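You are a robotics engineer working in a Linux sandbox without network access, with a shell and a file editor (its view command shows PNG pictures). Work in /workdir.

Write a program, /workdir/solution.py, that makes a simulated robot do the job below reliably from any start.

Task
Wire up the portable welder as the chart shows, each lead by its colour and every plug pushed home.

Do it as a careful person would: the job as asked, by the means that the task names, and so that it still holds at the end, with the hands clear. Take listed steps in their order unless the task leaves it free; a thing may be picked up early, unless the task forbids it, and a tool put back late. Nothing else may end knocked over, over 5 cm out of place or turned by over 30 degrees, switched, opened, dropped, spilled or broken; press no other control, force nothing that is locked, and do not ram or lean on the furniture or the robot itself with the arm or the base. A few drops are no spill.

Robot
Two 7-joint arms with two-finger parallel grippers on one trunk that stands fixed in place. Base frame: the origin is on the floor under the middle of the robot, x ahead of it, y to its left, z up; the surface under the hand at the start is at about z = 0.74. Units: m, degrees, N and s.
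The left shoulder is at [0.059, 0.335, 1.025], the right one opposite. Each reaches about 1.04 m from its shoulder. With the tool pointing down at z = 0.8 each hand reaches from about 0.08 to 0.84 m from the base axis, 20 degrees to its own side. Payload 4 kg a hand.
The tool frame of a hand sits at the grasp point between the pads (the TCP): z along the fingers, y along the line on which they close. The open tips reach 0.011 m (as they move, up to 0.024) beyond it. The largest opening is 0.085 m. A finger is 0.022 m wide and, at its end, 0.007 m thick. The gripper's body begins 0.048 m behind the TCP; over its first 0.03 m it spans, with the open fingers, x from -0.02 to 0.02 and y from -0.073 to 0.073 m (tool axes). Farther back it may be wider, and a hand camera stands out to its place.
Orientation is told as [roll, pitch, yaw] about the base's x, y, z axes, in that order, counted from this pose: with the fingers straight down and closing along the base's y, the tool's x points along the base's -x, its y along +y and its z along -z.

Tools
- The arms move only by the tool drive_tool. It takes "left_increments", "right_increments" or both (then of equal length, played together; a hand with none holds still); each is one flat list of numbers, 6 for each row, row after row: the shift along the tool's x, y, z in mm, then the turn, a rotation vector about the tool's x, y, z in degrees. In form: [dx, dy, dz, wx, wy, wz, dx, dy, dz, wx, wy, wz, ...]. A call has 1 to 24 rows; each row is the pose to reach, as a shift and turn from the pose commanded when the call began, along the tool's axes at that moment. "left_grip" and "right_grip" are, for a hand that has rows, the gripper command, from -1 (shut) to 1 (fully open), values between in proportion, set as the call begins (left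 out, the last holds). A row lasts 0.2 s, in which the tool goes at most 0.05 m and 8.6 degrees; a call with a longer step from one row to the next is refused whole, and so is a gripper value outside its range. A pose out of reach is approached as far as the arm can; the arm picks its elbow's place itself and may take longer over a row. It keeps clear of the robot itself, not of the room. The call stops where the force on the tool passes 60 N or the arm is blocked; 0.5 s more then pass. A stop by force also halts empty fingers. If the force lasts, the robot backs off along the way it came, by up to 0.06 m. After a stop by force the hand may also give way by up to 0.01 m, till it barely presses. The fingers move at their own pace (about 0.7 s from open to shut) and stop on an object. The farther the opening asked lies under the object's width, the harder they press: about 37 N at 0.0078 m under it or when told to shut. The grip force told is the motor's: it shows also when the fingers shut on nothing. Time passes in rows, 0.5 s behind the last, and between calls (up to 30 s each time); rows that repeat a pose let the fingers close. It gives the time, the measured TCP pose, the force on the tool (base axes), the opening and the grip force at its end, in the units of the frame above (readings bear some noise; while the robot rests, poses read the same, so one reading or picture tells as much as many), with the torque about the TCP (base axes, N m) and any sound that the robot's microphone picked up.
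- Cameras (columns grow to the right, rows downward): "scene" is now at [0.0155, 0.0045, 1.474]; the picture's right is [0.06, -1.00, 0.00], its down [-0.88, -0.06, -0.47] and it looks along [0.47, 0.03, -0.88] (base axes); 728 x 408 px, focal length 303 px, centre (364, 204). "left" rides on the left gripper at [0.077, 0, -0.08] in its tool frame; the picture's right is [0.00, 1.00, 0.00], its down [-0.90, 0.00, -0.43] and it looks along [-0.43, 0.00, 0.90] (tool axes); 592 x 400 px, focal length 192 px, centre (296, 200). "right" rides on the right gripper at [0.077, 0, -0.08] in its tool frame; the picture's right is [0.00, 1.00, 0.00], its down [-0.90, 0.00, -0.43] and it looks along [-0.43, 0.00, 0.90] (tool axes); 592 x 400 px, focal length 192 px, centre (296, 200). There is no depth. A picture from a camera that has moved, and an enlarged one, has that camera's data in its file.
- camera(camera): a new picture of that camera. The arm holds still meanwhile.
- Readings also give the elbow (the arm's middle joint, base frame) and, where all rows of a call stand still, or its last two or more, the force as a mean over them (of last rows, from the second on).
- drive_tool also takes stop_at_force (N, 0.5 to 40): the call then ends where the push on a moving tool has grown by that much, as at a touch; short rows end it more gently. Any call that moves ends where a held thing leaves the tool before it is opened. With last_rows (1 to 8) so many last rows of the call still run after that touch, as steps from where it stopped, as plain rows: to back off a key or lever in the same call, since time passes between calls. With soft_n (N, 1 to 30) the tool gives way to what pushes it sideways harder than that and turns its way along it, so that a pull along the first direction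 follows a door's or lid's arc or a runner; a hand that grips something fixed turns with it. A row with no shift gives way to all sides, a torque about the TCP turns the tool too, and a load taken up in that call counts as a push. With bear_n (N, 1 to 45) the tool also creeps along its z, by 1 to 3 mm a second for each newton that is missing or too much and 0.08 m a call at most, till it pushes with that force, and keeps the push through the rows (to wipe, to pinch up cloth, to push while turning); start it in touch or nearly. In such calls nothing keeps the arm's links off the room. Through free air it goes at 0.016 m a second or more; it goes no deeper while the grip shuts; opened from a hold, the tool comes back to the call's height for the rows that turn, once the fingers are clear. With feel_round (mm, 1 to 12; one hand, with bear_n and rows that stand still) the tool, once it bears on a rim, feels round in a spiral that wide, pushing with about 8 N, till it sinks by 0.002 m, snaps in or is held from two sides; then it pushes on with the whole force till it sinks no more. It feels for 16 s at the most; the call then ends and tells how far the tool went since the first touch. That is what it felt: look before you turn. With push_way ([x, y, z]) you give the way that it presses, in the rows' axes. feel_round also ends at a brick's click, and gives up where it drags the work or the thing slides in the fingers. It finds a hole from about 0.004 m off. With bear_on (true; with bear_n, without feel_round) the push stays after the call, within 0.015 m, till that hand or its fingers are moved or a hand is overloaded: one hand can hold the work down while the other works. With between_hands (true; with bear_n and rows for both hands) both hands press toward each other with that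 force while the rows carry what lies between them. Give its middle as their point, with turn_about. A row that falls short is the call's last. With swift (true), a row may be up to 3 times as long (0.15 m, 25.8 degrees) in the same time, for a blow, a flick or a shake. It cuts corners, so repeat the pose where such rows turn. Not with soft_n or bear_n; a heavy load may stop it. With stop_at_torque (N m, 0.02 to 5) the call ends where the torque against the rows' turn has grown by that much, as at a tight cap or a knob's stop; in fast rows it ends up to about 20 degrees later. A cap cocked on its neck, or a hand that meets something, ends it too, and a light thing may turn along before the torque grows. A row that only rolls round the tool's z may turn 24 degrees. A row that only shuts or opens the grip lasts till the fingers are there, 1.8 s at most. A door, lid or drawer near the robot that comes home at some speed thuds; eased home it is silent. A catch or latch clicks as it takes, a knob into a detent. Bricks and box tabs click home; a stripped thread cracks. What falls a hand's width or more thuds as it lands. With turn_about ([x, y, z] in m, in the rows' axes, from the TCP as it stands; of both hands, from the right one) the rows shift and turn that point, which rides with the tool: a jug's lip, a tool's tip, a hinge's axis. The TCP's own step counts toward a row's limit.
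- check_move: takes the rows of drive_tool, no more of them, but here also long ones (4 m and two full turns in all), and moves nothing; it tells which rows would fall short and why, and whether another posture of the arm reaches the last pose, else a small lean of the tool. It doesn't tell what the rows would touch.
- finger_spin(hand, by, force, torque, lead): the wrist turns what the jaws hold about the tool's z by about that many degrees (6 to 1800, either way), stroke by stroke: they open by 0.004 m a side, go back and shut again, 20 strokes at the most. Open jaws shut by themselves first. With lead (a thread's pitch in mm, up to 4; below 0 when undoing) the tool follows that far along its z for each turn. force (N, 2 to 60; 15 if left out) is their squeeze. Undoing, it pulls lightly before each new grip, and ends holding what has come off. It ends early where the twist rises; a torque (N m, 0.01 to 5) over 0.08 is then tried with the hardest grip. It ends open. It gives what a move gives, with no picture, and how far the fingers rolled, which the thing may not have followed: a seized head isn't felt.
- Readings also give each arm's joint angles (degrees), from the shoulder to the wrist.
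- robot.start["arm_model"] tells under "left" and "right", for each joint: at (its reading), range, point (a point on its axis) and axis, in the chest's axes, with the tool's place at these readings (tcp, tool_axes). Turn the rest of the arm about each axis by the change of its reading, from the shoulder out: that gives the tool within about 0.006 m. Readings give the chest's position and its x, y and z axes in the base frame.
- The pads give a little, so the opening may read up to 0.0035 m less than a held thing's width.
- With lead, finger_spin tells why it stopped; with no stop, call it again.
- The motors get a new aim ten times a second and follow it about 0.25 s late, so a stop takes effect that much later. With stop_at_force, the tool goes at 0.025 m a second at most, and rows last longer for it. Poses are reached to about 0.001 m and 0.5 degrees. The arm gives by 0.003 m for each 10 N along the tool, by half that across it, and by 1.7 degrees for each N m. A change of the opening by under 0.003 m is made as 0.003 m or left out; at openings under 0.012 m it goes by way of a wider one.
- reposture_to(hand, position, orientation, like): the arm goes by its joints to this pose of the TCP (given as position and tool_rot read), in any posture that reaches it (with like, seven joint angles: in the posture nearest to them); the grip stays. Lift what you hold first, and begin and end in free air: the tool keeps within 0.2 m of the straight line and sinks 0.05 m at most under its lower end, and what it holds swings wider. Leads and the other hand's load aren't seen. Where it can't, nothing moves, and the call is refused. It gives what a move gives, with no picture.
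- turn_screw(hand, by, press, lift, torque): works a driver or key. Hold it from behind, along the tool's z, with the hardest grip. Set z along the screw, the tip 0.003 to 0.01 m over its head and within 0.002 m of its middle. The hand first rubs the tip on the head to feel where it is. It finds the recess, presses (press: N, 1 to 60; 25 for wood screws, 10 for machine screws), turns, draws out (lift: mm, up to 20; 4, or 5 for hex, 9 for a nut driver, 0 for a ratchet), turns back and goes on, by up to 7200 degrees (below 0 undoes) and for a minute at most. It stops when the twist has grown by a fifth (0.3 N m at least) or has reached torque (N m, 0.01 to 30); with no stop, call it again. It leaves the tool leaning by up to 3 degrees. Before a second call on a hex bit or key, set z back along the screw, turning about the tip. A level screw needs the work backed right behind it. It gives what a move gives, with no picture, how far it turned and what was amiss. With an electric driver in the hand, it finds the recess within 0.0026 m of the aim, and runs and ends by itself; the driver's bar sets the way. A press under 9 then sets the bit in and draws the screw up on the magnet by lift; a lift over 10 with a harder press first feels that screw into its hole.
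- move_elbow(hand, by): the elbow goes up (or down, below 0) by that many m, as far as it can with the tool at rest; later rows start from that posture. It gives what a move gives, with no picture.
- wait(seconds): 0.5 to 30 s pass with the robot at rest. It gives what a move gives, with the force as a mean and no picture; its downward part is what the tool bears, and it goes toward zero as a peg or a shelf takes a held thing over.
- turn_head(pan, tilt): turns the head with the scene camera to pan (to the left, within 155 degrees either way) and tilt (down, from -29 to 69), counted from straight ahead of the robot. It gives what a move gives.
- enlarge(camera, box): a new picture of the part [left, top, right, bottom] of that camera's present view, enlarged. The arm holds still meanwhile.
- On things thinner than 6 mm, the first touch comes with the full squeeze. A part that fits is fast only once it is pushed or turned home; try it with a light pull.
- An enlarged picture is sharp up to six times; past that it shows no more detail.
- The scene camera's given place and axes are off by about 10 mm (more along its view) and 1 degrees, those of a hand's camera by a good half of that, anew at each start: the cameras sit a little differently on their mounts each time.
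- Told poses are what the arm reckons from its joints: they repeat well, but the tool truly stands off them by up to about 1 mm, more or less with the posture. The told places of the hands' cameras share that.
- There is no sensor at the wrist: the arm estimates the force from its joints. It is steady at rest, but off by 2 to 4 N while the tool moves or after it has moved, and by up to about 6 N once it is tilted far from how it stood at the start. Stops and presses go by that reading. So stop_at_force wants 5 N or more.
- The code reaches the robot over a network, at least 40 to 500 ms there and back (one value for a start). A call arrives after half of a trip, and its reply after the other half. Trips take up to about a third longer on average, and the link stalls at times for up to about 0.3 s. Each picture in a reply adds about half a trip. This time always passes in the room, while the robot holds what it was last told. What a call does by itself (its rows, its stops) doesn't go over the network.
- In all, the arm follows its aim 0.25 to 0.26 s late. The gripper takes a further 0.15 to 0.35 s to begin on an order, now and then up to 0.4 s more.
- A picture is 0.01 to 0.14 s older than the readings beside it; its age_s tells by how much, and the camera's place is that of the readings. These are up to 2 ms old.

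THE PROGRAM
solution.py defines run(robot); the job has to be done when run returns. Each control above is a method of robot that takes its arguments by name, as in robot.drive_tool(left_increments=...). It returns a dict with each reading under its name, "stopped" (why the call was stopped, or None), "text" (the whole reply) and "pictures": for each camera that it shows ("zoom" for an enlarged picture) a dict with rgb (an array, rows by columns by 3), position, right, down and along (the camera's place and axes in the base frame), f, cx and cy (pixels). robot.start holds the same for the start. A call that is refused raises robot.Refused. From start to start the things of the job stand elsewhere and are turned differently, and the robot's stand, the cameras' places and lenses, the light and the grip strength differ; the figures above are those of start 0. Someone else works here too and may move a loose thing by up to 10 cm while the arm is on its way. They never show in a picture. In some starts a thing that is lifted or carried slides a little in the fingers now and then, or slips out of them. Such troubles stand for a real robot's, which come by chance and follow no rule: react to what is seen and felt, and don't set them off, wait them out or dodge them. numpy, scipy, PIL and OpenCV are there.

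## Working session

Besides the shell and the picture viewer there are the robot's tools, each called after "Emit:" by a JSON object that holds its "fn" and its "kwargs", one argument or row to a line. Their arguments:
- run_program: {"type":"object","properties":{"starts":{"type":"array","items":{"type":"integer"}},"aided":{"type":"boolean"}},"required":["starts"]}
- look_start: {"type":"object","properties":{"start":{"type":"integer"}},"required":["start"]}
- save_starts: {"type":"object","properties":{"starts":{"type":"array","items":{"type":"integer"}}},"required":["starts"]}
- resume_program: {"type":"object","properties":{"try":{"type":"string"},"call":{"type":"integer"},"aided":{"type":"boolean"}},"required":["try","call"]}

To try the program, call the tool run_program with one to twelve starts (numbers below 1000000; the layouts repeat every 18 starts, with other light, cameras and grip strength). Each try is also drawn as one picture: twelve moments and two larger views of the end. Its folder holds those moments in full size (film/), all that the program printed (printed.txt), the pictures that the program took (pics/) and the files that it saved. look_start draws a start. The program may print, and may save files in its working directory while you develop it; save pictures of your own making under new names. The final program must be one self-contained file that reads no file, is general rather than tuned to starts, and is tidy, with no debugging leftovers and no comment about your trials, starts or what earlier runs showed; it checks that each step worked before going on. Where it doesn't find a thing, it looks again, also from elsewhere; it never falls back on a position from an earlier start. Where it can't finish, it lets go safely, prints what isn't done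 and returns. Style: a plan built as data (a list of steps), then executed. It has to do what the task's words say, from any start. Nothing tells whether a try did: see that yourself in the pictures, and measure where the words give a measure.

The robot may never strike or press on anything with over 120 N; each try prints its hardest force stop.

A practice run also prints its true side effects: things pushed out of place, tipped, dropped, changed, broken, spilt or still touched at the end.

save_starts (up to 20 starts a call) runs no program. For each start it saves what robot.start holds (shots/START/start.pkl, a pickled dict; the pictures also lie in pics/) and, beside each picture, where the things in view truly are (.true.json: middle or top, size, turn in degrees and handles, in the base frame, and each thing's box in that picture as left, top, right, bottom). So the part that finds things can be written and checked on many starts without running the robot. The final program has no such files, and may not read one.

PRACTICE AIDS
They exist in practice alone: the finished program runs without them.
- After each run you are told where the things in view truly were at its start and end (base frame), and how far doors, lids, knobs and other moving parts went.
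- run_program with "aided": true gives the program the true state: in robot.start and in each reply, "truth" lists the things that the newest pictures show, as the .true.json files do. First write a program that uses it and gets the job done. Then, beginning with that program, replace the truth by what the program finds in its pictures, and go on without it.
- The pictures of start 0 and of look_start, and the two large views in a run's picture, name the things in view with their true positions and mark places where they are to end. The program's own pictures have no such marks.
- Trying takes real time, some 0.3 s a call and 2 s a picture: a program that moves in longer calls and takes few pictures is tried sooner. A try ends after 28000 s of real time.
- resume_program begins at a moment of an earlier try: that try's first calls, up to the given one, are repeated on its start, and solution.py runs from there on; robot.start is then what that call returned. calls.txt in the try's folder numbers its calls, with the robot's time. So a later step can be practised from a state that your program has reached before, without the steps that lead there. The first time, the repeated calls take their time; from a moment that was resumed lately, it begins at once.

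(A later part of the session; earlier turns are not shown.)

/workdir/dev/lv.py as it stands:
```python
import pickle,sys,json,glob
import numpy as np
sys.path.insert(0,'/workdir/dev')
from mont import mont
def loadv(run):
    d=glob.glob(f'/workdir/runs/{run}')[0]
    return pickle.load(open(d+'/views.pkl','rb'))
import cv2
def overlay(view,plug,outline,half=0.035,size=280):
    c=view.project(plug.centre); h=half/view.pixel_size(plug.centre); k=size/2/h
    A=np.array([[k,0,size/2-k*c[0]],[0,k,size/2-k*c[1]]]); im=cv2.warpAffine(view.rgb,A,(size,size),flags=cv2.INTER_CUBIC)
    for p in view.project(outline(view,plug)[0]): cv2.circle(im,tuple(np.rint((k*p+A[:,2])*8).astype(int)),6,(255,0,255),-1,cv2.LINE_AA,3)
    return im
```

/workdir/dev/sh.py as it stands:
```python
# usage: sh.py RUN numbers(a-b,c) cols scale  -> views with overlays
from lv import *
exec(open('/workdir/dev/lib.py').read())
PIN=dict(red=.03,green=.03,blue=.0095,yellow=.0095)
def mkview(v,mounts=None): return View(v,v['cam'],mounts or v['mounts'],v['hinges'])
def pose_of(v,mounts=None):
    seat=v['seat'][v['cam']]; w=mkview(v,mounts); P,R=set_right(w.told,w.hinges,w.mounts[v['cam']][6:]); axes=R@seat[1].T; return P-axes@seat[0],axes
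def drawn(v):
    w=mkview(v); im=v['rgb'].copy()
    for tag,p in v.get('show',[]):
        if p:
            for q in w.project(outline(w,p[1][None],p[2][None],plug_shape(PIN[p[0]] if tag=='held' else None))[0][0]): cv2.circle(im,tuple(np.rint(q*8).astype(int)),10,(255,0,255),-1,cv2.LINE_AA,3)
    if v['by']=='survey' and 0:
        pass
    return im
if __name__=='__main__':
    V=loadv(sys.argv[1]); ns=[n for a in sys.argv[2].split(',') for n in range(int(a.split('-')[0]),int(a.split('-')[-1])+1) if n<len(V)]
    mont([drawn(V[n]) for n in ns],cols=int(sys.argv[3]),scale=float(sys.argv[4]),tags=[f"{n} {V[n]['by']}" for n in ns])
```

```bash
cd /workdir/dev; cat p3.py p4.py
```

```text
# ---------------------------------------------------------------- the robot

class Arm:
    """One arm's readings and moves. A pose is a pair: the TCP's position and the tool's axes."""

    def __init__(self, rig, name):
        self.rig, self.name, self.side = rig, name, SIDE[name]
        start = rig.robot.start
        self.chain = Chain(start["arm_model"][name], np.array(start["chest position"]))
        self.shoulder = self.chain.points[1]
        (place, camera_axes), (position, axes) = View(start["pictures"][name], name, rig.mounts).told, self.pose
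        self.seat = axes.T @ (place - position), axes.T @ camera_axes

    def reading(self, name):
        return np.array(self.rig.state[f"{self.name}_{name}"])

    @property
    def pose(self):
        axes = Rot.from_euler("xyz", self.reading("tool_rot"), degrees=True).as_matrix() @ TOOL_DOWN
        return set_right((self.reading("position"), axes), self.hinges, self.rig.mounts[self.name][6:])

    @property
    def hinges(self):
        return np.array(self.chain.forward(self.joints[None])[2:])[:, 0]

    @property
    def joints(self):
        return rad(self.reading("joint angles"))

    @property
    def holds_plug(self):
        return 0.0105 < self.reading("gripper_width") < 0.016

    def pose_in(self, view):
        """The tool's pose at the moment of a picture of its own camera."""
        place, axes = set_right(view.told, view.hinges, self.rig.mounts[self.name][6:])
        return place - axes @ self.seat[1].T @ self.seat[0], axes @ self.seat[1].T

    def rows(self, base, poses):
        rows = [np.r_[1000 * base[1].T @ (p - base[0]), Rot.from_matrix(base[1].T @ axes).as_rotvec(degrees=True)]
                for p, axes in poses]
        return {f"{self.name}_increments": np.ravel(rows).tolist()}

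    def move(self, *waypoints, opening=None, step=0.04, swing=8.0, rest=2, **options):
        """Go through the waypoints in straight lines. Gives why the robot stopped, or None."""
        poses = [self.pose]
        for waypoint in waypoints:
            poses += between(poses[-1], waypoint, step, swing)
        poses += poses[-1:] * rest
        if opening is not None:
            options[f"{self.name}_grip"] = float(np.clip(2 * opening / 0.085 - 1, -1, 1))
        for first in range(1, len(poses), 24):
            stopped = self.rig.call("drive_tool", **self.rows(poses[first - 1], poses[first:first + 24]), **options)
            if stopped:
                return stopped
        return None

    def shift(self, by, **options):
        position, axes = self.pose
        return self.move((position + by, axes), **options)

    def go(self, *waypoints, **options):
        """A move through free air, which has to arrive."""
        stopped = self.move(*waypoints, **options)
        if stopped or not self.is_at(waypoints[-1]):
            raise Trouble(f"the {self.name} hand did not get where it was sent: {stopped or 'it fell short'}")

    def is_at(self, pose, within=0.006):
        position, axes = self.pose
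        return np.linalg.norm(position - pose[0]) < within and Rot.from_matrix(axes.T @ pose[1]).magnitude() < rad(3)

    def can_go(self, *waypoints):
        poses = [self.pose]
        for waypoint in waypoints:
            poses += between(poses[-1], waypoint, 1.0, 60.0)
        try:
            return "fall short" not in self.rig.robot.check_move(**self.rows(poses[0], poses[1:]))["text"]
        except self.rig.robot.Refused:
            return False

    def reposture(self, pose, like):
        """Go to the pose by the joints, in the posture nearest to like. Tells whether it got there."""
        orientation = Rot.from_matrix(pose[1] @ TOOL_DOWN).as_euler("xyz", degrees=True)
        try:
            self.rig.call("reposture_to", hand=self.name, position=pose[0].tolist(), orientation=orientation.tolist(),
                          like=np.degrees(like).tolist())
        except self.rig.robot.Refused:
            return False
        return self.is_at(pose)


class Rig:
    """The robot as a whole: its newest readings, its arms and its cameras."""

    def __init__(self, robot):
        self.robot, self.state, self.heard = robot, robot.start, ""
        self.mounts = {camera: 0 * MOUNT_SPREAD for camera in ("scene",) + HANDS}
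        self.scene = robot.start["pictures"]["scene"]
        self.arms = {name: Arm(self, name) for name in HANDS}

    def call(self, tool, **arguments):
        self.state = getattr(self.robot, tool)(**arguments)
        self.heard += " " + str(self.state.get("heard", ""))
        return self.state["stopped"]

    def turn_head(self, pan, tilt):
        self.call("turn_head", pan=pan, tilt=tilt)
        self.scene = self.robot.camera(camera="scene")["pictures"]["scene"]

    def look(self, camera, point, focal):
        """A new picture round the point, enlarged to about that focal length in pixels."""
        whole = View(self.scene if camera == "scene" else self.robot.start["pictures"][camera], camera, self.mounts)
        hinges = whole.hinges
        if camera != "scene":
            arm = self.arms[camera]
            (position, axes), hinges = arm.pose, arm.hinges
            whole.told = position + axes @ arm.seat[0], axes @ arm.seat[1]
        size = np.array(whole.rgb.shape[1::-1], float)
        half = size / 2 / np.clip(focal / whole.f, 1.05, 6.0)
        middle = np.clip(whole.project(np.asarray(point)), half, size - half)
        box = np.round(np.r_[middle - half, middle + half]).astype(int).tolist()
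        return View(self.robot.enlarge(camera=camera, box=box)["pictures"]["zoom"], camera, self.mounts, hinges)


# ---------------------------------------------------------------- planning

def hand_balls(opening):
    """Balls that cover the hand in its tool frame: their middles and radii. The first 12 are the fingers."""
    w = opening / 2
    fours = [(0.007, w + 0.0035, 0.020, 0.004), (0.005, w + 0.0065, 0.009, 0.007), (0.005, w + 0.008, -0.004, 0.008),
             (0.008, w + 0.018, -0.022, 0.012), (0.005, w + 0.028, -0.043, 0.015), (0.004, 0.048, -0.066, 0.016)]
    balls = [(a * x, b * y, z, r) for x, y, z, r in fours for a in (-1, 1) for b in (-1, 1)]
    balls += [(x, b * y, z, r) for b in (-1, 1)
              for x, y, z, r in ((-0.04, 0.012, -0.102, 0.016), (-0.04, 0.012, -0.125, 0.016), (0.055, 0.025, -0.16, 0.025))]
    balls += [(0.075, 0, -0.095, 0.024), (0, 0, -0.09, 0.04)] + [(0, 0, z, 0.047) for z in (-0.13, -0.18, -0.23, -0.28)]
    return np.array(balls)[:, :3], np.array(balls)[:, 3]


def hand_room(bench, poses, opening, but=None):
    """The least gap, over the poses, between the hand and the things on the bench."""
    middles, radii = hand_balls(opening)
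    points = np.array([position + middles @ axes.T for position, axes in poses])
    return min((bench.room(points, but) - radii).min(), (points[:, 12:, 2] - radii[12:]).min() - bench.table)


def backed_off(pose, by):
    return pose[0] - by * pose[1][:, 2], pose[1]


def raised(pose, by):
    return pose[0] + by * UP, pose[1]


@dataclass
class Grasp:
    """How the open hand stands round a plug before it shuts."""
    plug: Plug
    style: tuple
    pose: tuple
    opening: float
    to_table: bool
    cost: float


def make_grasp(bench, plug, style, radius=BODY_R):
    """The grasp of that style on a plug, or on a piece of cord given as one; None if it has no room.

    A style is the angle from the fingers to the pin, the roll round the plug's axis and the opening.
    """
    slant, roll, opening = rad(style[0]), rad(style[1]), style[2]
    first, second = across(plug.way)
    inward = np.cos(roll) * second + np.sin(roll) * first
    x, z = np.cos(slant) * inward - np.sin(slant) * plug.way, np.sin(slant) * inward + np.cos(slant) * plug.way
    axes = np.stack([x, np.cross(z, x), z], 1)
    tips = np.array([(a * PAD_HALF, b * (opening / 2 + 0.007), PAD_END) for a in (-1, 1) for b in (-1, 1)]) @ axes.T
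    position = plug.at(0.007 - tips[0] @ plug.way) + inward * (0.010 - tips[2] @ inward)
    sunk = bench.table + 0.0008 - (position + tips)[:, 2].min()
    lift = max(sunk, 0) / max(-inward[2], 0.05)
    if z[2] > -0.25 or lift > 0.010 - 0.44 * radius:
        return None
    pose = (position - inward * lift, axes)
    room = hand_room(bench, [backed_off(pose, by) for by in (0, 0.015, 0.03, 0.06)], opening, plug)
    if room < 0.002:
        return None
    cords = np.abs((bench.other_cords(plug.colour) - pose[0]) @ axes - [0, 0, PAD_END - 0.02])
    caught = np.clip((np.array([PAD_HALF + 0.004, opening / 2 + 0.010, 0.024]) - cords).min(1) / 0.004, 0, 1)
    cost = (abs(style[0] - 78) / 25 + np.degrees(abs(np.arcsin(axes[2, 1]))) / 30 + (0.03 - opening) * 60
            + min(max(lift - 0.004, 0) * 500, 1.5) + max(0.01 - room, 0) * 150 + 3 * caught.max(initial=0))
    return Grasp(plug, style, pose, opening, sunk > 0, cost)


def best_grasps(grasps):
    return sorted((grasp for grasp in grasps if grasp), key=lambda grasp: grasp.cost)


def grasps_for(bench, plug):
    """The grasps in which the plug can be seen well and pushed home."""
    return best_grasps(make_grasp(bench, plug, style) for style in product((78, 70), ROLLS, (0.03, 0.022)))


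def pinches_for(bench, plug, cord):
    """The grasps, on the plug or on its cord, that will do to pull it elsewhere."""
    grasps = [make_grasp(bench, plug, style) for style in product((90, 70, 55, 40), ROLLS, (0.03, 0.022))]
    for k, sign in product(range(7, min(len(cord) - 1, 36), 2), (1, -1)):
        piece = Plug(plug.colour, cord[k], sign * unit(cord[k - 1] - cord[k + 1]))
        for grasp in best_grasps(make_grasp(bench, piece, style, CORD_R) for style in product((90, 70, 50), ROLLS, (0.03,)))[:1]:
            grasp.cost += 15 * k * CORD_STEP
            grasps.append(grasp)
    return best_grasps(grasps)


def upright(way):
    """The least turn that points way straight down."""
    return unit(np.cross(way, -UP)) * np.arccos(np.clip(-way[2], -1, 1))


def holding(held, centre, axes):
    """The tool's pose with these axes that has the held plug's middle at centre."""
    return centre - axes @ held.centre, axes


def carry_poses(bench, start, held, socket, pin, style):
    """The way from start to a lookout beside the socket, and on from there until the plug is home.

    A style is the azimuth in which the fingers point at the end, the whole turns added and the extra height.
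    """
    heading, turns, extra = style
    pitch, place = upright(start[1] @ held.way), bench.sockets[socket]
    fingers = turn(pitch) @ start[1][:, 2]
    yaw = (heading - np.arctan2(fingers[1], fingers[0]) + np.pi) % (2 * np.pi) - np.pi
    yaw -= turns * 2 * np.pi * np.sign(yaw)
    begin, over = held.carried_to(start).centre, place + UP * (BODY_L / 2 + pin + 0.025)
    lookout = over - 0.06 * level(heading) + 0.065 * np.sign(begin[1] - place[1]) * level(heading + np.pi / 2)
    lookout[2] = max(lookout[2], bench.table + 0.10) + extra / 2
    poses = [holding(held, begin + t * (lookout - begin) + UP * extra * np.sin(np.pi * t),
                     turn(UP * yaw * t) @ turn(pitch * t) @ start[1]) for t in np.linspace(0, 1, 16)[1:]]
    closing = (over - 0.05 * level(heading), over, place + UP * BODY_L / 2)
    return poses + [holding(held, centre, poses[-1][1]) for centre in closing]


def carry_options(bench, start, held, socket, pin):
    """The ways to the socket on which the hand and the plug meet nothing: a list of (cost, poses)."""
    options = []
    for offset, whole in product((0, 12, -12, 24, -24, 38, -38, 55, -55), (0, 1)):
        for extra in (0.0, 0.04, 0.09):
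            style = (bench.yaws[socket[0]] + rad(offset), whole, extra)
            poses = carry_poses(bench, start, held, socket, pin, style)
            tips = np.array([held.carried_to(pose).at(BODY_L / 2 + pin) for pose in poses[:-1]])
            passing = min(hand_room(bench, poses[2:-1], 0.014), bench.room(tips).min())
            if passing > 0.012:
                room = hand_room(bench, [backed_off(poses[-1], by) for by in (0, 0.02, 0.05)], 0.024)
                if room > 0.001:
                    cost = abs(offset) / 60 + 1.5 * whole + 8 * extra + max(0.004 - room, 0) * 200
                    options.append((cost, [start] + poses))
                break
    return options


def laying_options(bench, grasp, plug):
    """The ways to pull the plug, by that grasp, to a free place before the devices: a list of (cost, poses)."""
    ahead, aside, middle = level(bench.yaws["welder"]), level(bench.yaws["welder"] + np.pi / 2), bench.middle("welder")
    anchors = [bench.sockets[socket] for socket, colour in bench.filled.items() if colour == plug.colour]
    (position, axes), cords, options = grasp.pose, bench.other_cords(plug.colour), []
    lowest = bench.table + 0.003 - PAD_END * axes[2, 2] + PAD_HALF * abs(axes[2, 0]) + 0.022 * abs(axes[2, 1])
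    for out, side, swing in product((0.12, 0.15, 0.18), np.arange(-0.15, 0.16, 0.03), (0, 40, -40, 80, -80)):
        centre, spin = middle - out * ahead + (side + (plug.centre - middle) @ aside) * aside, turn(UP * rad(swing))
        laid = Plug(plug.colour, np.r_[centre[:2], bench.table + BODY_R], spin @ plug.way)
        goal = laid.centre + spin @ (position - plug.centre)
        goal[2] = max(goal[2], lowest)
        free = CORD_L - np.linalg.norm(grasp.plug.centre - plug.centre)
        if (middle - goal) @ ahead > 0.21 or any(np.linalg.norm(goal - anchor) > 0.66 * free for anchor in anchors):
            continue
        drawn = position - 0.025 * ahead + 0.02 * UP
        poses = [(drawn + t * (goal - drawn) + UP * 0.045 * np.sin(np.pi * t) ** 0.5, turn(UP * rad(swing) * t) @ axes)
                 for t in (0, 0.1, 0.3, 0.5, 0.7, 0.9, 0.99)] + [(goal, spin @ axes)]
        if hand_room(bench, poses, 0.014, plug) > 0.002:
            spots = np.r_[laid.at(np.array([-0.02, 0, 0.03])), [goal]]
            clutter = max(0.035 - cdist(spots[:, :2], cords[:, :2]).min(initial=1), 0)
            cramped = max(0.09 - bench.device_room(spots).min(), 0)
            idle = 3 * (swing == 0 and np.linalg.norm(laid.centre - plug.centre) < 0.04)
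            options.append((50 * (clutter + cramped) + idle + 1.5 * max(laid.way @ ahead, 0) + 4 * abs(side) + abs(swing) / 90, poses))
    return sorted(options, key=lambda option: option[0])[:8]


def strain(arm, bench, postures, routes):
    """Follow routes of equal length, each from its own posture. Gives a cost for each, infinite where one fails."""
    positions, axes = (np.array([[pose[k] for pose in route] for route in routes]) for k in (0, 1))
    q, cost, other = postures, np.zeros(len(routes)), arm.shoulder[:2] * [1, -1]
    for step in range(positions.shape[1]):
        last, (q, miss, joints) = q, arm.chain.solve(q, positions[:, step], axes[:, step], rounds=4)
        limbs = np.concatenate([np.linspace(joints[:, a], joints[:, b], 4, axis=1) for a, b in ((2, 3), (3, 5), (5, 6))], 1)
        gaps = [np.linalg.norm(limbs[..., :2], axis=-1) - 0.08, bench.room(limbs) - 0.06, limbs[..., 2] - bench.table - 0.06,
                np.linalg.norm(limbs[..., :2] - other, axis=-1) - 0.12]
        gap, margin = np.min(gaps, axis=(0, 2)), arm.chain.margin(q)
        here = (np.maximum(18 - margin, 0) / 8 + np.maximum(0.05 - gap, 0) * 30
                + np.maximum(np.degrees(np.abs(q - last)).max(1) - 45, 0) / 20 + np.maximum(1.15 - joints[:, 3, 2], 0) * 5)
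        cost = np.maximum(cost, np.where((miss > 0.003) | (margin < 3) | (gap < 0), np.inf, here))
    return cost


def entry_pose(arm, bench, grasp):
    """High over the plug, or as near to that as the arm easily reaches: there it may change its posture."""
    position, axes = backed_off(grasp.pose, 0.06)
    position = np.array([min(position[0], bench.middle("welder")[0] - 0.05), position[1], bench.table + 0.32])
    away = (position - arm.shoulder) * [1, 1, 0]
    position -= unit(away) * max(np.linalg.norm(away) - 0.56, 0)
    return position, turn(upright(axes[:, 2])) @ axes


def postures_at(arm, pose):
    """A few elbow-up postures in which the arm reaches the pose."""
    bearing = arm.side * np.degrees(np.arctan2(*(pose[0] - arm.shoulder)[1::-1]))
    seeds = rad([[-bearing - swivel / 2, 25, swivel, 90, 0, 70, roll]
                 for swivel in (-110, -75, -40, 0, 40, 75, 110) for roll in (-120, 0, 120)])
    q, miss, _ = arm.chain.solve(seeds, *pose)
    kept = []
    for posture in q[(miss < 0.001) & (arm.chain.margin(q) > 5)]:
        if all(np.abs(posture - other).max() > rad(15) for other in kept):
            kept.append(posture)
    return kept


@dataclass
class Route:
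    """One arm's whole way with one plug, from the entry pose on: to a socket or, with none, to a better place."""
    cost: float
    arm: object
    posture: np.ndarray
    entry: tuple
    grasp: Grasp
    socket: tuple
    picking: list
    carrying: list


def routes_for(arms, bench, grasp, socket, options, cost=0.0):
    routes = []
    for arm in arms:
        entry = entry_pose(arm, bench, grasp)
        picking = between(entry, backed_off(grasp.pose, 0.06), 0.15, 90) + [grasp.pose]
        tried = [Route(cost + grasp.cost + more, arm, posture, entry, grasp, socket, picking, poses)
                 for posture in postures_at(arm, entry) for more, poses in options]
        if tried:
            strains = strain(arm, bench, np.array([r.posture for r in tried]), [picking + r.carrying for r in tried])
            for route, more in zip(tried, strains):
                route.cost += more
            routes += [route for route in tried if np.isfinite(route.cost)]
    return routes


def plugging_routes(arms, bench, plugs, sockets, pin):
    """The routes that take one of the plugs to one of the sockets. A plug close to a device had better go first."""
    routes = []
    for plug in plugs:
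        cramped = sum(max(0.1 - bench.device_room(other.centre), 0) for other in plugs if other is not plug)
        for grasp, socket in product(grasps_for(bench, plug)[:2], sockets):
            options = carry_options(bench, raised(grasp.pose, LIFT), plug.seen_from(grasp.pose), socket, pin)
            distance = np.linalg.norm(bench.sockets[socket] - plug.centre)
            routes += routes_for(arms, bench, grasp, socket, options, 8 * distance + 50 * cramped)
    return routes


def fetching_routes(arms, bench, plugs):
    routes = []
    for plug in plugs:
        cord = min(bench.cords[plug.colour], key=lambda points: np.linalg.norm(points[0] - plug.centre))
        for grasp in pinches_for(bench, plug, cord)[:5]:
            routes += routes_for(arms, bench, grasp, None, laying_options(bench, grasp, plug))
    return routes
```

```bash
cd /workdir/dev; cat p5.py
```

```text
# ---------------------------------------------------------------- the job

class Job:
    """The steps of the plan. Each raises Trouble if it can't confirm its result."""

    def __init__(self, robot):
        self.rig = Rig(robot)
        self.arms = list(self.rig.arms.values())
        self.bench, self.chart, self.views, self.failures = None, None, [], []

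    # -- getting ready

    def park(self, arm):
        """Put the open hand aside, where its camera looks along the row of devices."""
        pose = (np.array([0.36, 0.50 * arm.side, 1.08]), tool_axes(90 * arm.side, -10))
        if not (arm.is_at(pose) or arm.reposture(pose, PARKED)):
            arm.move((np.array([0.38, 0.15 * arm.side, 1.10]), turn(upright(arm.pose[1][:, 2])) @ arm.pose[1]))
            if not arm.reposture(pose, PARKED):
                arm.go(pose)
        if arm.reading("gripper_width") < 0.08:
            arm.move(opening=0.085)

    def clear_the_view(self):
        for arm in self.arms:
            position, axes = arm.pose
            arm.move((np.array([0.38, arm.side * max(0.3, arm.side * position[1]), 1.10]), axes))
        for arm in self.arms:
            self.park(arm)
        self.rig.turn_head(pan=0, tilt=57)

    def find_welder(self):
        for x, y in product((0.48, 0.68, 0.3), (0, 0.25, -0.25)):
            guess = np.array([x, y, ROUGH_TABLE + SOCKET_HEIGHT["welder"]])
            row = socket_row(find_sockets(self.rig.look("scene", guess, 900), guess, 0.2, 0.3))
            if row is not None:
                return row
        raise Trouble("the welder's sockets are not to be seen")

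    def measure_bench(self):
        """Look at the sockets with all cameras, and fit the cameras' mounts and the sockets' places together."""
        row = self.find_welder()
        middle = row.mean(0)
        views = [self.rig.look("scene", middle + [0, y, -0.03], 900) for y in (0.15, -0.15)]
        for arm in self.arms:
            views.append(self.rig.look(arm.name, middle + [0, 0.1 * arm.side, -0.03], 450))
            for offset, azimuth, tilt in CALIBRATION_POSES:
                pose = (middle + offset, tool_axes(azimuth * arm.side, tilt))
                if arm.can_go(pose):
                    arm.go(pose)
                    views.append(self.rig.look(arm.name, middle, 260))
            arm.move((middle + [-0.13, 0.1 * arm.side, 0.25], tool_axes(0)))
            self.park(arm)
        rows = [(view, socket_row(find_sockets(view, middle, 0.06, 0.10))) for view in views]
        sightings = [(view, i, view.project(seen[i])) for view, seen in rows if seen is not None for i in range(4)]
        if any(sum(view.camera == hand for view, _, _ in sightings) < 12 for hand in HANDS):
            raise Trouble("a hand's camera did not see the welder's sockets")
        row, _ = adjust(self.rig.mounts, row, sightings)
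        table = row[:, 2].mean() - SOCKET_HEIGHT["welder"]
        devices = name_devices(device_sockets(views, row, table), table)
        if len(devices) < len(PIN_L):
            raise Trouble(f"no socket found on the {', '.join(set(PIN_L) - set(devices))}")
        sightings += [(view, 4 + k, pixel) for k, (_, group) in enumerate(devices.values()) for view, pixel in group]
        places, misses = adjust(self.rig.mounts, np.r_[row, [place for place, _ in devices.values()]], sightings)
        if np.median(misses) > 0.0015:
            raise Trouble("the pictures of the sockets do not agree")
        sockets = dict(zip([("welder", i) for i in range(4)] + [(device, 0) for device in devices], places))
        yaws = {"welder": row_yaw(places[:4])}
        yaws.update({device: device_yaw(views, device, sockets[device, 0], yaws["welder"]) for device in devices})
        self.bench = Bench(np.median([p[2] - SOCKET_HEIGHT[name] for (name, _), p in sockets.items()]), sockets, yaws)
        note("bench", table=self.bench.table, miss=1000 * np.median(misses), sockets=places[[0, 3, 4, 5, 6, 7], :2].ravel())

    def read_chart(self):
        behind = self.bench.middle("welder") + 0.27 * level(self.bench.yaws["welder"]) + 0.09 * UP
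        for aside, focal in ((0, 800), (0, 600), (0.12, 800), (-0.12, 800)):
            self.chart = read_chart(self.rig.look("scene", behind + [0, aside, 0], focal))
            if self.chart:
                note("chart", chart=self.chart)
                return
        raise Trouble("the chart can't be read")

    def survey(self, closer=None):
        """Look over the bench from the head, from both parked hands and, with closer, from that arm's hand nearby."""
        bench = self.bench
        for arm in self.arms:
            self.park(arm)
        middle = bench.middle("welder") + [-0.08, 0, -0.05]
        views = [self.rig.look("scene", middle, 640)]
        views += [self.rig.look(arm.name, middle + [0, 0.1 * arm.side, 0], 420) for arm in self.arms]
        if closer:
            for aside in (0.15, -0.05):
                closer.move((middle + [-0.12, aside * closer.side, 0.27], tool_axes(20 * closer.side, 35)))
                views.append(self.rig.look(closer.name, middle + [0, aside * closer.side, 0], 260))
            self.park(closer)
        for device in BLOCKS:
            before = bench.middle(device), bench.yaws[device]
            if find_again(views, bench, device):
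                note("moved " + device, by=1000 * (bench.middle(device) - before[0]), yaw=np.degrees(bench.yaws[device] - before[1]))
                pass
        for socket in [socket for socket in bench.filled if has_come_out(views, bench, socket)]:
            note("out", socket=socket)
            del bench.filled[socket]
        bench.loose = []
        for colour in HUE:
            plugs = [bench.seated(socket, colour) for socket, owner in bench.filled.items() if owner == colour]
            loose = find_plugs(views, colour, bench.table, plugs)[:2 - len(plugs)] if len(plugs) < 2 else []
            bench.loose += loose
            bench.cords[colour] = [trace_cord(views, plug, bench.table) for plug in plugs + loose]
        self.views = views

    def lead_order(self):
        """The leads' colours: one that lies on another comes before it, else the one nearer to the devices."""
        cords, order = self.bench.cords, []
        rest = sorted(HUE, key=lambda colour: np.mean(self.bench.device_room(finely(cords[colour]))) if cords[colour] else 1)
        while rest:
            order.append(min(rest, key=lambda lower: sum(lies_on(self.views[0], cords, upper, lower) for upper in rest if upper != lower)))
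            rest.remove(order[-1])
        note("order", order=order)
        return order

    # -- one lead

    def sockets_of(self, colour):
        number, device = self.chart[colour]
        return [("welder", number), (device, 0)]

    def connect(self, colour):
        """Put both plugs of the lead into their sockets, looking over the bench after each move."""
        closer = None
        for attempt in range(ATTEMPTS + 1):
            if closer or not self.views:
                self.survey(closer)
            sockets = [socket for socket in self.sockets_of(colour) if socket not in self.bench.filled]
            if not sockets:
                return
            if attempt < ATTEMPTS:
                closer = None
                try:
                    self.follow(self.choose_route(colour, sockets, tolerance=3 + attempt / 2))
                except Trouble as trouble:
                    print(f"{colour} lead: {trouble}")
                    closer = self.arms[attempt % 2] if self.views else None
        raise Trouble(f"the {colour} lead is not connected after {ATTEMPTS} attempts")

    def choose_route(self, colour, sockets, tolerance):
        """Pick a plug, a grasp and an arm, and bring that arm to the start of a route that it can follow."""
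        def cost(route):
            return route.cost + 2 * sum(np.linalg.norm(route.grasp.plug.centre - place) < 0.008 for place in self.failures)

        plugs = [plug for plug in self.bench.loose if plug.colour == colour]
        note("plugs " + colour, **{f"p{i}": np.r_[p.centre, p.way] for i, p in enumerate(plugs)})
        if not plugs:
            raise Trouble("no loose plug is to be seen")
        routes = plugging_routes(self.arms, self.bench, plugs, sockets, PIN_L[self.chart[colour][1]])
        route = self.enter(sorted((r for r in routes if cost(r) - r.cost + r.grasp.cost < tolerance), key=cost))
        route = route or self.enter(sorted(routes + fetching_routes(self.arms, self.bench, plugs), key=cost))
        if not route:
            raise Trouble("no way found to take a plug")
        return route

    def enter(self, routes):
        """The first of the routes that its arm, once at the entry, can follow; None if six have failed."""
        tried = []
        for route in routes:
            arm = route.arm
            if len(tried) < 6 and sum(arm is a and np.abs(route.posture - q).max() < rad(10) for a, q in tried) < 2:
                tried.append((arm, route.posture))
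                for other in self.arms:
                    if other is not arm:
                        self.park(other)
                if arm.reposture(route.entry, route.posture) and arm.can_go(*route.picking, *route.carrying):
                    note("route", arm=arm.name, socket=route.socket, style=route.grasp.style, at=route.grasp.plug.centre, gcost=route.grasp.cost, cost=route.cost, tried=len(tried))
                    return route
        return None

    def follow(self, route):
        views, self.views = self.views, []
        try:
            route.arm.go(backed_off(route.grasp.pose, 0.06), opening=route.grasp.opening)
            if route.socket:
                self.plug_in(route.arm, self.look_closely(route.arm, route.grasp, views), route.socket)
            else:
                self.fetch(route.arm, route.grasp, route.carrying)
        except Trouble:
            self.failures.append(route.grasp.plug.centre)
            raise
        finally:
            self.withdraw(route.arm)

    def fetch(self, arm, grasp, poses):
        """Pull a plug that can't be taken well, by its body or its cord, to a better place."""
        close = self.rig.look(arm.name, grasp.plug.centre, 400)
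        note("pinch", show=(close, grasp.plug), goal=poses[-1][0])
        if close.coloured(grasp.plug.centre + 0.003 * np.vstack([np.eye(3), -np.eye(3)]), grasp.plug.colour).max() < 0.5:
            raise Trouble("it is not where it was seen")
        self.shut_on(arm, grasp)
        stopped = arm.move(*poses[:-1], step=0.012, swing=6)
        arm.move(poses[-1], step=0.004, stop_at_force=8)
        note("fetched", stopped=stopped, width=1000 * arm.reading("gripper_width"), F=arm.reading("ft_force"))
        arm.move(opening=0.03)

    def plug_in(self, arm, grasp, socket):
        pin = PIN_L[self.chart[grasp.plug.colour][1]]
        held = self.take(arm, grasp)
        try:
            arm.go(raised(arm.pose, LIFT), step=0.02)
            for _ in range(3):
                held = self.carry(arm, held, socket, pin)
                if self.find_socket(arm, held, socket, pin) and self.push_in(arm, held, socket, pin):
                    return
            raise Trouble("the pin does not find the hole")
        except Trouble:
            self.put_back(arm, grasp)
            raise

    def look_closely(self, arm, grasp, views):
        """The grasp, set by a look at the plug from the hand that hovers over it."""
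        close = self.rig.look(arm.name, grasp.plug.centre, 700)
        plug, shares = fit_plug([close] + views, grasp.plug, spread=(np.eye(3) / 0.003, np.eye(3) / 0.15))
        ahead, reverse = resemblance(close, plug.colour, np.tile(plug.centre, (2, 1)), np.array([plug.way, -plug.way]))
        note("close", moved=1000 * (plug.centre - grasp.plug.centre), way=plug.way, shares=shares, ahead=ahead, reverse=reverse, show=(close, plug))
        if shares[0] < 0.5 or ahead < max(0.5, reverse):
            raise Trouble("the plug is not where it was seen")
        self.bench.loose = [plug if other is grasp.plug else other for other in self.bench.loose]
        grasps = [g for g in grasps_for(self.bench, plug) if g.pose[1][:, 2] @ grasp.pose[1][:, 2] > 0.9]
        if not grasps:
            raise Trouble("the fingers have no room round the plug")
        return min(grasps, key=lambda g: g.cost - 0.3 * (g.style == grasp.style))

    def shut_on(self, arm, grasp):
        """Go down to the grasp, feeling for the table, and shut the fingers. Gives the tool's pose."""
        arm.go(backed_off(grasp.pose, 0.03), opening=grasp.opening)
        free = arm.reading("ft_force")
        stopped = arm.move(raised(grasp.pose, -0.002 * grasp.to_table), step=0.004, stop_at_force=8)
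        push, short = arm.reading("ft_force") - free, arm.pose[0] - grasp.pose[0]
        note("touch", short=1000 * short, F=push, stopped=bool(stopped))
        if short[2] > 0.0025:
            raise Trouble("the fingers met something on their way down")
        if stopped or push[2] > 2:
            arm.shift(UP * (0.0007 + 0.0003 * max(push[2], 0)))
        pose = arm.pose
        arm.move(opening=0.0)
        note("grip", style=grasp.style, width=1000 * arm.reading("gripper_width"), force=arm.reading("grasp_force"))
        return pose

    def take(self, arm, grasp):
        """Grip the plug. Gives its pose in the tool frame."""
        held = grasp.plug.seen_from(self.shut_on(arm, grasp))
        if not arm.holds_plug:
            arm.move(opening=grasp.opening)
            raise Trouble("the fingers did not shut cleanly on the plug")
        self.bench.loose = [plug for plug in self.bench.loose if plug.colour != held.colour]
        return Plug(held.colour, held.centre * [1, 0, 1], unit(held.way * [1, 0, 1]))

    def look_in_hand(self, arm, held, pin):
        """Where the plug now sits between the pads."""
        if not arm.holds_plug:
            raise Trouble("the plug has left the fingers")
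        view = self.rig.look(arm.name, held.carried_to(arm.pose).at(pin / 2 - 0.005), 820)
        pose = arm.pose_in(view)
        new, support = fit_held(view, pose, held, pin)
        note("held", at=1000 * new.centre, by=1000 * (new.centre - held.centre), slant=np.degrees(np.arctan2(-new.way[0], new.way[2])), wy=new.way[1], support=support, show=(view, new.carried_to(pose)))
        if support < 0.33:
            raise Trouble("the plug can't be made out in the fingers")
        return new

    def carry(self, arm, held, socket, pin):
        """Bring the lifted plug, pin down, to a lookout beside the socket. Gives its pose in the fingers."""
        held = self.look_in_hand(arm, held, pin)
        options = carry_options(self.bench, arm.pose, held, socket, pin)
        strains = strain(arm, self.bench, np.tile(arm.joints, (len(options), 1)), [o[1] for o in options]) if options else []
        for _, poses in sorted(((min(more, 9) + cost, poses) for more, (cost, poses) in zip(strains, options)), key=lambda o: o[0]):
            if arm.can_go(*poses[1:]):
                arm.go(*poses[1:-3], step=0.025)
                note("carried", q=np.degrees(arm.joints), F=arm.reading("ft_force"))
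                return self.look_in_hand(arm, held, pin)
        raise Trouble("the arm can't bring the plug to its socket")

    def find_socket(self, arm, held, socket, pin):
        """Sight the socket from the lookout, and again between the fingers from above it: the two lines cross in it.

        Gives False if its device turns out to stand somewhere else.
        """
        known = self.bench.sockets[socket]
        view = self.rig.look(arm.name, known, 900)
        found = ring_centre(view, known)
        note("socket", off=None if found is None else 1000 * (found - known), show=(view, None))
        if found is not None and np.linalg.norm(found - known) < 0.004:
            self.bench.sockets[socket] = found
        else:
            views = [self.rig.look(camera, known, 700 if camera == "scene" else 330) for camera in self.rig.mounts]
            if find_again(views + [view], self.bench, socket[0]):
                note("moved " + socket[0], by=1000 * (self.bench.sockets[socket] - known))
                return False
        position, axes = self.over_socket(arm, held, socket, pin + 0.018)
        arm.go((position - 0.05 * unit(axes[:, 2] * [1, 1, 0]), axes), (position, axes), step=0.015)
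        above = self.rig.look(arm.name, self.bench.sockets[socket], 900)
        pixel = view.project(self.bench.sockets[socket])
        for height in known[2] + np.array([0, 0.002, -0.002, 0.004, -0.004]):
            hole = ring_centre(above, view.at_height(pixel, height), (HOLE,))
            if hole is not None:
                place, miss = nearest_point([view.ray(pixel), above.ray(above.project(hole))])
                note("hole", off=1000 * (place - known), miss=1000 * miss, show=(above, None))
                height = np.clip(place[2], known[2] - 0.0015, known[2] + 0.0015) if miss < 0.0006 else known[2]
                self.bench.sockets[socket] = above.at_height(above.project(hole), height)
                break
        else:
            note("nohole", show=(above, None))
            pass
        return True

    def over_socket(self, arm, held, socket, height):
        """The pose in which the plug stands upright with its body that high over the socket."""
        axes = turn(upright(arm.pose[1] @ held.way)) @ arm.pose[1]
        return holding(held, self.bench.sockets[socket] + UP * (BODY_L / 2 + height), axes)

    def line_up(self, arm, held, socket, pin):
        """Bring the pin's tip just over the hole. Gives the plug's pose in the fingers."""
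        for _ in range(3):
            held = self.look_in_hand(arm, held, pin)
            before = held.carried_to(arm.pose)
            arm.go(self.over_socket(arm, held, socket, pin + 0.004), step=0.006)
            if np.linalg.norm((before.at(BODY_L / 2 + pin) - self.bench.sockets[socket])[:2]) < 0.004 and before.way[2] < -0.997:
                break
        return held

    def press(self, arm, tip, **options):
        """Bear straight down, yielding about the pin's tip (in the tool frame). Tells whether the plug snapped in."""
        self.rig.heard, before = "", arm.pose
        stopped = arm.move(push_way=(-UP @ arm.pose[1]).tolist(), turn_about=tip.tolist(), **options)
        note("press", heard=self.rig.heard.strip(), went=1000 * (arm.pose[0] - before[0]), F=arm.reading("ft_force"), how=list(options.values()), st=(stopped or "")[28:70])
        return "snap" in self.rig.heard

    def push_in(self, arm, held, socket, pin):
        """Push the plug home and let it go. Gives False, with the plug lifted clear, if the pin missed the hole."""
        held = self.line_up(arm, held, socket, pin)
        tip = held.at(BODY_L / 2 + pin)
        home = self.press(arm, tip, bear_n=PUSH, feel_round=4) or self.press(arm, tip, bear_n=PUSH, soft_n=3, rest=10)
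        if not home:
            with suppress(Trouble):
                held = self.look_in_hand(arm, held, pin)
            if held.carried_to(arm.pose).at(BODY_L / 2 + pin)[2] > self.bench.sockets[socket][2] - 0.003:
                arm.go(raised(arm.pose, 0.04), step=0.01)
                return False
        plug = held.carried_to(arm.pose)
        self.bench.filled[socket] = plug.colour
        arm.move(opening=0.024)
        if not home:
            home = self.press_shoulder(arm, plug, pin)
        if not home:
            self.bench.proud.add(socket)
        arm.move(backed_off(arm.pose, 0.04), step=0.015)
        return True

    def press_shoulder(self, arm, plug, pin):
        """Shut the fingers on the boot and push on the back of the plug's body, where they can't slip."""
        position, axes = arm.pose
        edge = position + axes @ [-PAD_HALF, 0, PAD_END]
        arm.move(raised(arm.pose, plug.at(-BODY_L / 2 - 0.002)[2] - edge[2]), step=0.01)
        arm.move(opening=0.0)
        tip = plug.seen_from(arm.pose).at(BODY_L / 2 + pin)
        home = any(self.press(arm, tip, bear_n=PUSH + more, soft_n=3, rest=12) for more in (5, 14))
        arm.move(opening=0.024)
        return home

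    def put_back(self, arm, grasp):
        """Lay a plug that is still in the fingers down where it was taken."""
        if arm.holds_plug:
            arm.shift(UP * np.clip(self.bench.table + 0.16 - arm.pose[0][2], 0, 0.06))
            arm.move(raised(grasp.pose, LIFT), step=0.025)
            arm.move(raised(grasp.pose, 0.03))
            arm.move(raised(grasp.pose, 0.001), step=0.004, stop_at_force=8)
        arm.move(opening=0.03)

    def withdraw(self, arm):
        """Take the empty hand back and up, out from among the cords."""
        position, axes = backed_off(arm.pose, 0.02)
        high = np.r_[position[:2], max(position[2], self.bench.table + 0.30)]
        arm.move((position, axes), (high, turn(upright(axes[:, 2]) / 2) @ axes), step=0.025)

    def left_undone(self):
        if not self.chart:
            return ["no lead is connected"]
        return [f"the {colour} plug is not {'home ' * (socket in self.bench.proud)}in the {socket[0]}'s socket"
                for colour in self.chart for socket in self.sockets_of(colour)
                if socket not in self.bench.filled or socket in self.bench.proud]


def execute(job, plan):
    """Carry out the steps in order, each up to three times. Tells whether all of them worked."""
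    for name, *arguments in plan:
        for _ in range(3):
            try:
                getattr(job, name)(*arguments)
                break
            except Trouble as trouble:
                print(f"{name}: {trouble}")
        else:
            return False
    return True


def run(robot):
    job = Job(robot)
    if execute(job, [("clear_the_view",), ("measure_bench",), ("read_chart",), ("survey",)]):
        for colour in job.lead_order() * 2:
            try:
                job.connect(colour)
            except Trouble as trouble:
                print(trouble)
    print("Not done: " + "; ".join(job.left_undone()) if job.left_undone() else "Done: all plugs are home.")
```

```bash
cd /workdir/dev; cat dbg.py lg.py sv.py off.py mk.sh; ls ../runs | tail -12; python3 lg.py 022_start2 'route|PRINT|moved [a-z]|fetched|pinch|nohole|out |press heard= |plugs'
```

```text
import pickle as _pk, sys as _sys, traceback as _tb
_V=[];_SH=[];_LOG=open('log.txt','w');_RIG=[]
_look=Rig.look
def _look2(self,camera,point,focal):
    got={}
    class _R:
        def __getattr__(_,k): return getattr(rb,k)
        def enlarge(_,**k): got['r']=rb.enlarge(**k); return got['r']
    rb=self.robot; self.robot=_R()
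    try: v=_look(self,camera,point,focal)
    finally: self.robot=rb
    v.number=len(_V)
    _V.append(dict(rgb=v.rgb,cam=camera,f=v.f,cx=v.centre[0]+.5,cy=v.centre[1]+.5,position=v.told[0],right=v.told[1][:,0],down=v.told[1][:,1],along=v.told[1][:,2],hinges=v.hinges,point=np.array(point),by=_sys._getframe(1).f_code.co_name,t=self.state['time_s'],mounts={k:m.copy() for k,m in self.mounts.items()},state={k:x for k,x in self.state.items() if k not in('pictures','arm_model','text')},seat={k:a.seat for k,a in self.arms.items()},bench=_bench(),truth=got['r'].get('truth')))
    return v
Rig.look=_look2
_JOB=[]
_ji=Job.__init__
def _ji2(self,robot): _ji(self,robot); _JOB.append(self)
Job.__init__=_ji2
def _bench():
    b=_JOB[-1].bench if _JOB else None
    return b and dict(table=b.table,sockets=dict(b.sockets),yaws=dict(b.yaws),filled=dict(b.filled),loose=[(p.colour,p.centre,p.way) for p in b.loose])
def _f(x):
    if isinstance(x,np.ndarray) and x.ndim: return '['+' '.join(_f(y) for y in x)+']'
    if isinstance(x,(float,np.floating,np.ndarray)): return ('%.3f' if abs(x)<1 else '%.1f' if abs(x)<30 else '%.0f')%x
    return str(x)
def note(tag,show=None,**k):
    if show:
        v,p=show; _V[v.number].setdefault('show',[]).append((tag,p and (p.colour,p.centre,p.way))); tag+=f' #{v.number}'
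    _LOG.write(f"{_JOB[-1].rig.state['time_s']:.0f} {tag} "+' '.join(f'{a}={_f(b)}' for a,b in k.items())+'\n'); _LOG.flush()
_print=print
def print(*a): _print(*a); note('PRINT '+' '.join(map(str,a)))
_run=run
def run(robot):
    try: _run(robot)
    except Exception: _LOG.write(_tb.format_exc()); raise
    finally: _pk.dump(_V,open('views.pkl','wb')); _LOG.flush()
_CL=open('calls.log','w'); _call=Rig.call; _N=[0]
def _call2(self,tool,**k):
    hand=k.get('hand') or ('left' if 'left_increments' in k else 'right'); a=self.arms[hand]; p0,R0=a.pose
    st=_call(self,tool,**k); s=self.state; fr=_sys._getframe(1); names=[]
    while fr and len(names)<5: names.append(fr.f_code.co_name); fr=fr.f_back
    by=[n for n in names if n not in('move','go','shift','reposture')][0]
    inc=np.array(k.get(hand+'_increments',[0]*6)).reshape(-1,6)
    _CL.write(f"{s['time_s']:.1f} {by} {tool[:5]} {hand[0]} n{len(inc)} cmd={_f(np.round(R0@inc[-1,:3],1))} got={_f(np.round(1000*(a.pose[0]-p0),1))} F={s[hand+'_ft_force']} T={s[hand+'_wrist_torque']} w={1000*s[hand+'_gripper_width']:.1f} p={_f(a.pose[0])} q={_f(np.degrees(a.joints))} {s.get('heard','')} {(st or '')[:90]}\n".replace('00 ',' ').replace('00]',']')); _CL.flush()
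    return st
Rig.call=_call2
# lg.py RUN [full]: short log
import sys,glob,re
for d in sorted(glob.glob(f'/workdir/runs/{sys.argv[1]}*')):
    print('==',d.split('/')[-1])
    for l in open(d+'/log.txt'):
        t=l.split()
        if len(sys.argv)>2:
            if re.search(sys.argv[2],l): print(l.rstrip()[:190])
        elif len(t)>1 and t[1] not in('bench','chart','expect','carried','socket','held','close','grip','touch','hole','plugs'): print(l.rstrip()[:170])
# sv.py RUN... : survey scene views
import sys
from lv import *
ims=[];tags=[]
cam=sys.argv[3]
for run in sys.argv[4:]:
    name,_,sel=run.partition(':')
    V=loadv(name); S=[(i,v) for i,v in enumerate(V) if v['by']=='survey' and (v['cam']==cam or cam=='all')]
    if sel: S=[S[int(k)] for k in sel.split(',')]
    for i,v in S: ims.append(v['rgb']); tags.append(f"{name} #{i} t={v['t']:.0f}")
mont(ims,cols=int(sys.argv[1]),scale=float(sys.argv[2]),tags=tags)
# offline helpers: bench + arms from a saved survey
import sys,time
from sh import *
class FakeArm:
    def __init__(s,st,name):
        s.name,s.side=name,SIDE[name]; s.chain=Chain(st['arm_model'][name],np.array(st['chest position'])); s.shoulder=s.chain.points[1]
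def survey_of(name,k,refind=False):
    V=loadv(name); S=[i for i,v in enumerate(V) if v['by']=='survey' and v['cam']=='scene']; i=S[int(k)]
    views=[mkview(v) for v in V[i:i+3]]; b0=V[i]['bench']; b=Bench(b0['table'],dict(b0['sockets']),dict(b0['yaws'])); b.filled=dict(b0['filled'])
    if refind:
        for d in BLOCKS:
            t=time.time(); old=b.middle(d),b.yaws[d]
            if find_again(views,b,d) or time.time()-t>0.8: print('   ',name,k,d,'moved',(1000*(b.middle(d)-old[0])).round(1),np.degrees(b.yaws[d]-old[1]).round(1),f'{time.time()-t:.1f}s')
    for colour in HUE:
        seated=[b.seated(s,colour) for s,o in b.filled.items() if o==colour]
        loose=find_plugs(views,colour,b.table,seated)[:2-len(seated)] if len(seated)<2 else []
        b.loose+=loose; b.cords[colour]=[trace_cord(views,p,b.table) for p in seated+loose]
    st=pickle.load(open(f"../shots/{int(name.split('start')[1])%18}/start.pkl",'rb'))
    return views,b,[FakeArm(st,h) for h in HANDS],len(S)
cd /workdir/dev; cat p1.py p2.py p2c.py p2b.py p3.py p4.py p5.py > lib.py; cat lib.py dbg.py > ../solution.py; python3 -c "import ast;ast.parse(open('../solution.py').read())"
016_start3
017_start1
018_start1
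019_start1
020_start4
021_start4
022_start0
022_start13
022_start2
022_start3
022_start4
022_start7
== 022_start2
74 plugs blue p0=[0.347 -0.041 0.747 -0.075 0.997 0.001] p1=[0.388 -0.038 0.747 -0.090 0.996 0.026]
100 route arm=left socket=('welder', 0) style=(78, 0, 0.03) at=[0.347 -0.041 0.747] gcost=0.394 cost=6.7 tried=1
148 plugs blue p0=[0.400 -0.029 0.748 -0.038 0.998 -0.041]
157 route arm=left socket=None style=(70, 0, 0.03) at=[0.398 -0.110 0.834] gcost=2.6 cost=3.3 tried=1
159 pinch #26 goal=[0.321 -0.039 0.852]
171 fetched stopped=None width=2.3 F=[0.700 -1.6 -0.200]
182 plugs blue p0=[0.402 -0.087 0.747 0.378 -0.926 0.011]
190 route arm=right socket=None style=(50, -16, 0.03) at=[0.366 0.114 0.746] gcost=8.1 cost=11.3 tried=1
193 pinch #30 goal=[0.405 0.160 0.774]
204 fetched stopped=None width=2.3 F=[-1.5 -0.400 -4.6]
215 plugs blue p0=[0.402 -0.051 0.747 -0.009 -1.000 -0.020]
223 route arm=right socket=None style=(70, 0, 0.03) at=[0.414 0.144 0.746] gcost=3.5 cost=5.6 tried=1
225 pinch #34 goal=[0.343 0.029 0.767]
238 fetched stopped=None width=2.3 F=[1.7 -1.1 -0.800]
249 plugs blue
249 PRINT blue lead: no loose plug is to be seen
266 plugs blue p0=[0.446 -0.096 0.748 0.938 -0.343 -0.041]
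276 route arm=right socket=None style=(70, -8, 0.03) at=[0.359 -0.038 0.760] gcost=2.3 cost=3.5 tried=1
278 pinch #43 goal=[0.313 0.062 0.778]
290 fetched stopped=None width=2.9 F=[1.4 -0.100 -2.4]
301 PRINT the blue lead is not connected after 6 attempts
301 plugs red p0=[0.377 0.089 0.747 0.078 -0.992 0.103] p1=[0.334 0.088 0.747 0.015 -1.000 -0.001]
313 route arm=left socket=None style=(70, 0, 0.03) at=[0.333 0.142 0.743] gcost=1.3 cost=1.8 tried=1
315 pinch #47 goal=[0.271 0.044 0.768]
328 fetched stopped=None width=2.3 F=[-0.100 -1.0 0.300]
340 plugs red p0=[0.271 -0.001 0.747 0.015 -1.000 -0.005] p1=[0.384 0.079 0.747 0.357 -0.934 -0.023]
348 route arm=right socket=('welder', 3) style=(70, 0, 0.03) at=[0.271 -0.001 0.747] gcost=0.320 cost=6.4 tried=1
392 plugs red p0=[0.417 -0.035 0.747 -0.059 -0.996 0.059]
403 route arm=right socket=None style=(70, 8, 0.03) at=[0.421 0.121 0.840] gcost=3.4 cost=5.6 tried=1
406 pinch #60 goal=[0.340 0.020 0.856]
418 fetched stopped=None width=2.9 F=[0.200 -0.100 3.8]
432 plugs red p0=[0.416 -0.065 0.747 -0.087 -0.996 0.012]
443 route arm=left socket=None style=(50, 30, 0.03) at=[0.407 0.108 0.809] gcost=5.1 cost=8.0 tried=1
445 pinch #64 goal=[0.331 0.020 0.830]
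447 PRINT red lead: it is not where it was seen
455 plugs red p0=[0.416 -0.065 0.747 -0.088 -0.996 0.006]
465 route arm=right socket=None style=(70, -105, 0.03) at=[0.405 0.111 0.820] gcost=3.8 cost=9.4 tried=1
470 pinch #68 goal=[0.368 -0.029 0.830]
482 fetched stopped=None width=2.9 F=[0.600 3.7 -5.3]
494 moved welder by=[-5.5 -69 0.000] yaw=10.2
494 moved earth by=[1.9 -5.8 0.000] yaw=3.0
494 plugs red p0=[0.466 -0.421 0.753 -0.304 -0.907 0.291]
506 route arm=right socket=None style=(90, 0, 0.03) at=[0.466 -0.421 0.753] gcost=0.480 cost=0.720 tried=1
508 pinch #72 goal=[0.386 -0.367 0.769]
521 fetched stopped=None width=14.0 F=[-1.0 0.600 -4.0]
534 moved stylus by=[-3.2 -35 0.000] yaw=13.0
534 PRINT the red lead is not connected after 6 attempts
534 plugs green p0=[0.296 -0.100 0.747 -0.005 1.000 -0.006] p1=[0.256 -0.101 0.747 -0.005 1.000 0.000]
542 route arm=left socket=('welder', 2) style=(78, 0, 0.022) at=[0.256 -0.101 0.747] gcost=0.480 cost=3.1 tried=1
586 plugs green p0=[0.293 -0.097 0.747 -0.602 0.798 -0.016]
602 route arm=left socket=None style=(70, 0, 0.03) at=[0.325 -0.140 0.746] gcost=1.3 cost=1.6 tried=1
604 pinch #85 goal=[0.309 -0.194 0.769]
617 fetched stopped=None width=2.9 F=[1.1 -0.700 0.500]
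634 plugs green p0=[0.275 -0.172 0.747 -0.936 0.352 0.002]
642 route arm=left socket=('earth', 0) style=(78, 0, 0.03) at=[0.275 -0.172 0.747] gcost=0.000 cost=3.0 tried=1
681 plugs yellow p0=[0.296 0.101 0.747 0.214 -0.977 -0.021] p1=[0.257 0.092 0.747 0.213 -0.977 -0.000]
692 route arm=right socket=('battery', 0) style=(78, 0, 0.03) at=[0.296 0.101 0.747] gcost=0.431 cost=2.9 tried=1
736 plugs yellow p0=[0.265 0.124 0.747 -0.505 -0.862 -0.032]
743 route arm=left socket=('welder', 1) style=(78, 0, 0.03) at=[0.265 0.124 0.747] gcost=0.000 cost=3.8 tried=1
781 plugs blue p0=[0.312 -0.092 0.747 0.253 -0.967 -0.002]
789 route arm=right socket=('lens', 0) style=(70, 0, 0.03) at=[0.312 -0.092 0.747] gcost=0.320 cost=3.6 tried=1
832 press heard= went=[-1.7 -4.8 -9.5] F=[-5.2 5.4 8.9] how=[26, 4] st=
849 moved lens by=[-27.1 -5.0 0.000] yaw=5.0
849 plugs red p0=[0.383 -0.379 0.748 -0.389 -0.921 -0.012]
859 route arm=right socket=('stylus', 0) style=(78, 0, 0.03) at=[0.383 -0.379 0.748] gcost=0.000 cost=4.6 tried=1
903 moved welder by=[0.986 0.412 0.000] yaw=1.000
903 PRINT Done: all plugs are home.
```

```bash
cd /workdir/dev; python3 sv.py 3 0.72 scene 022_start2:0,1,2,3,4,5,6,7,8,9,10,11
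```

```text
(no output)
```

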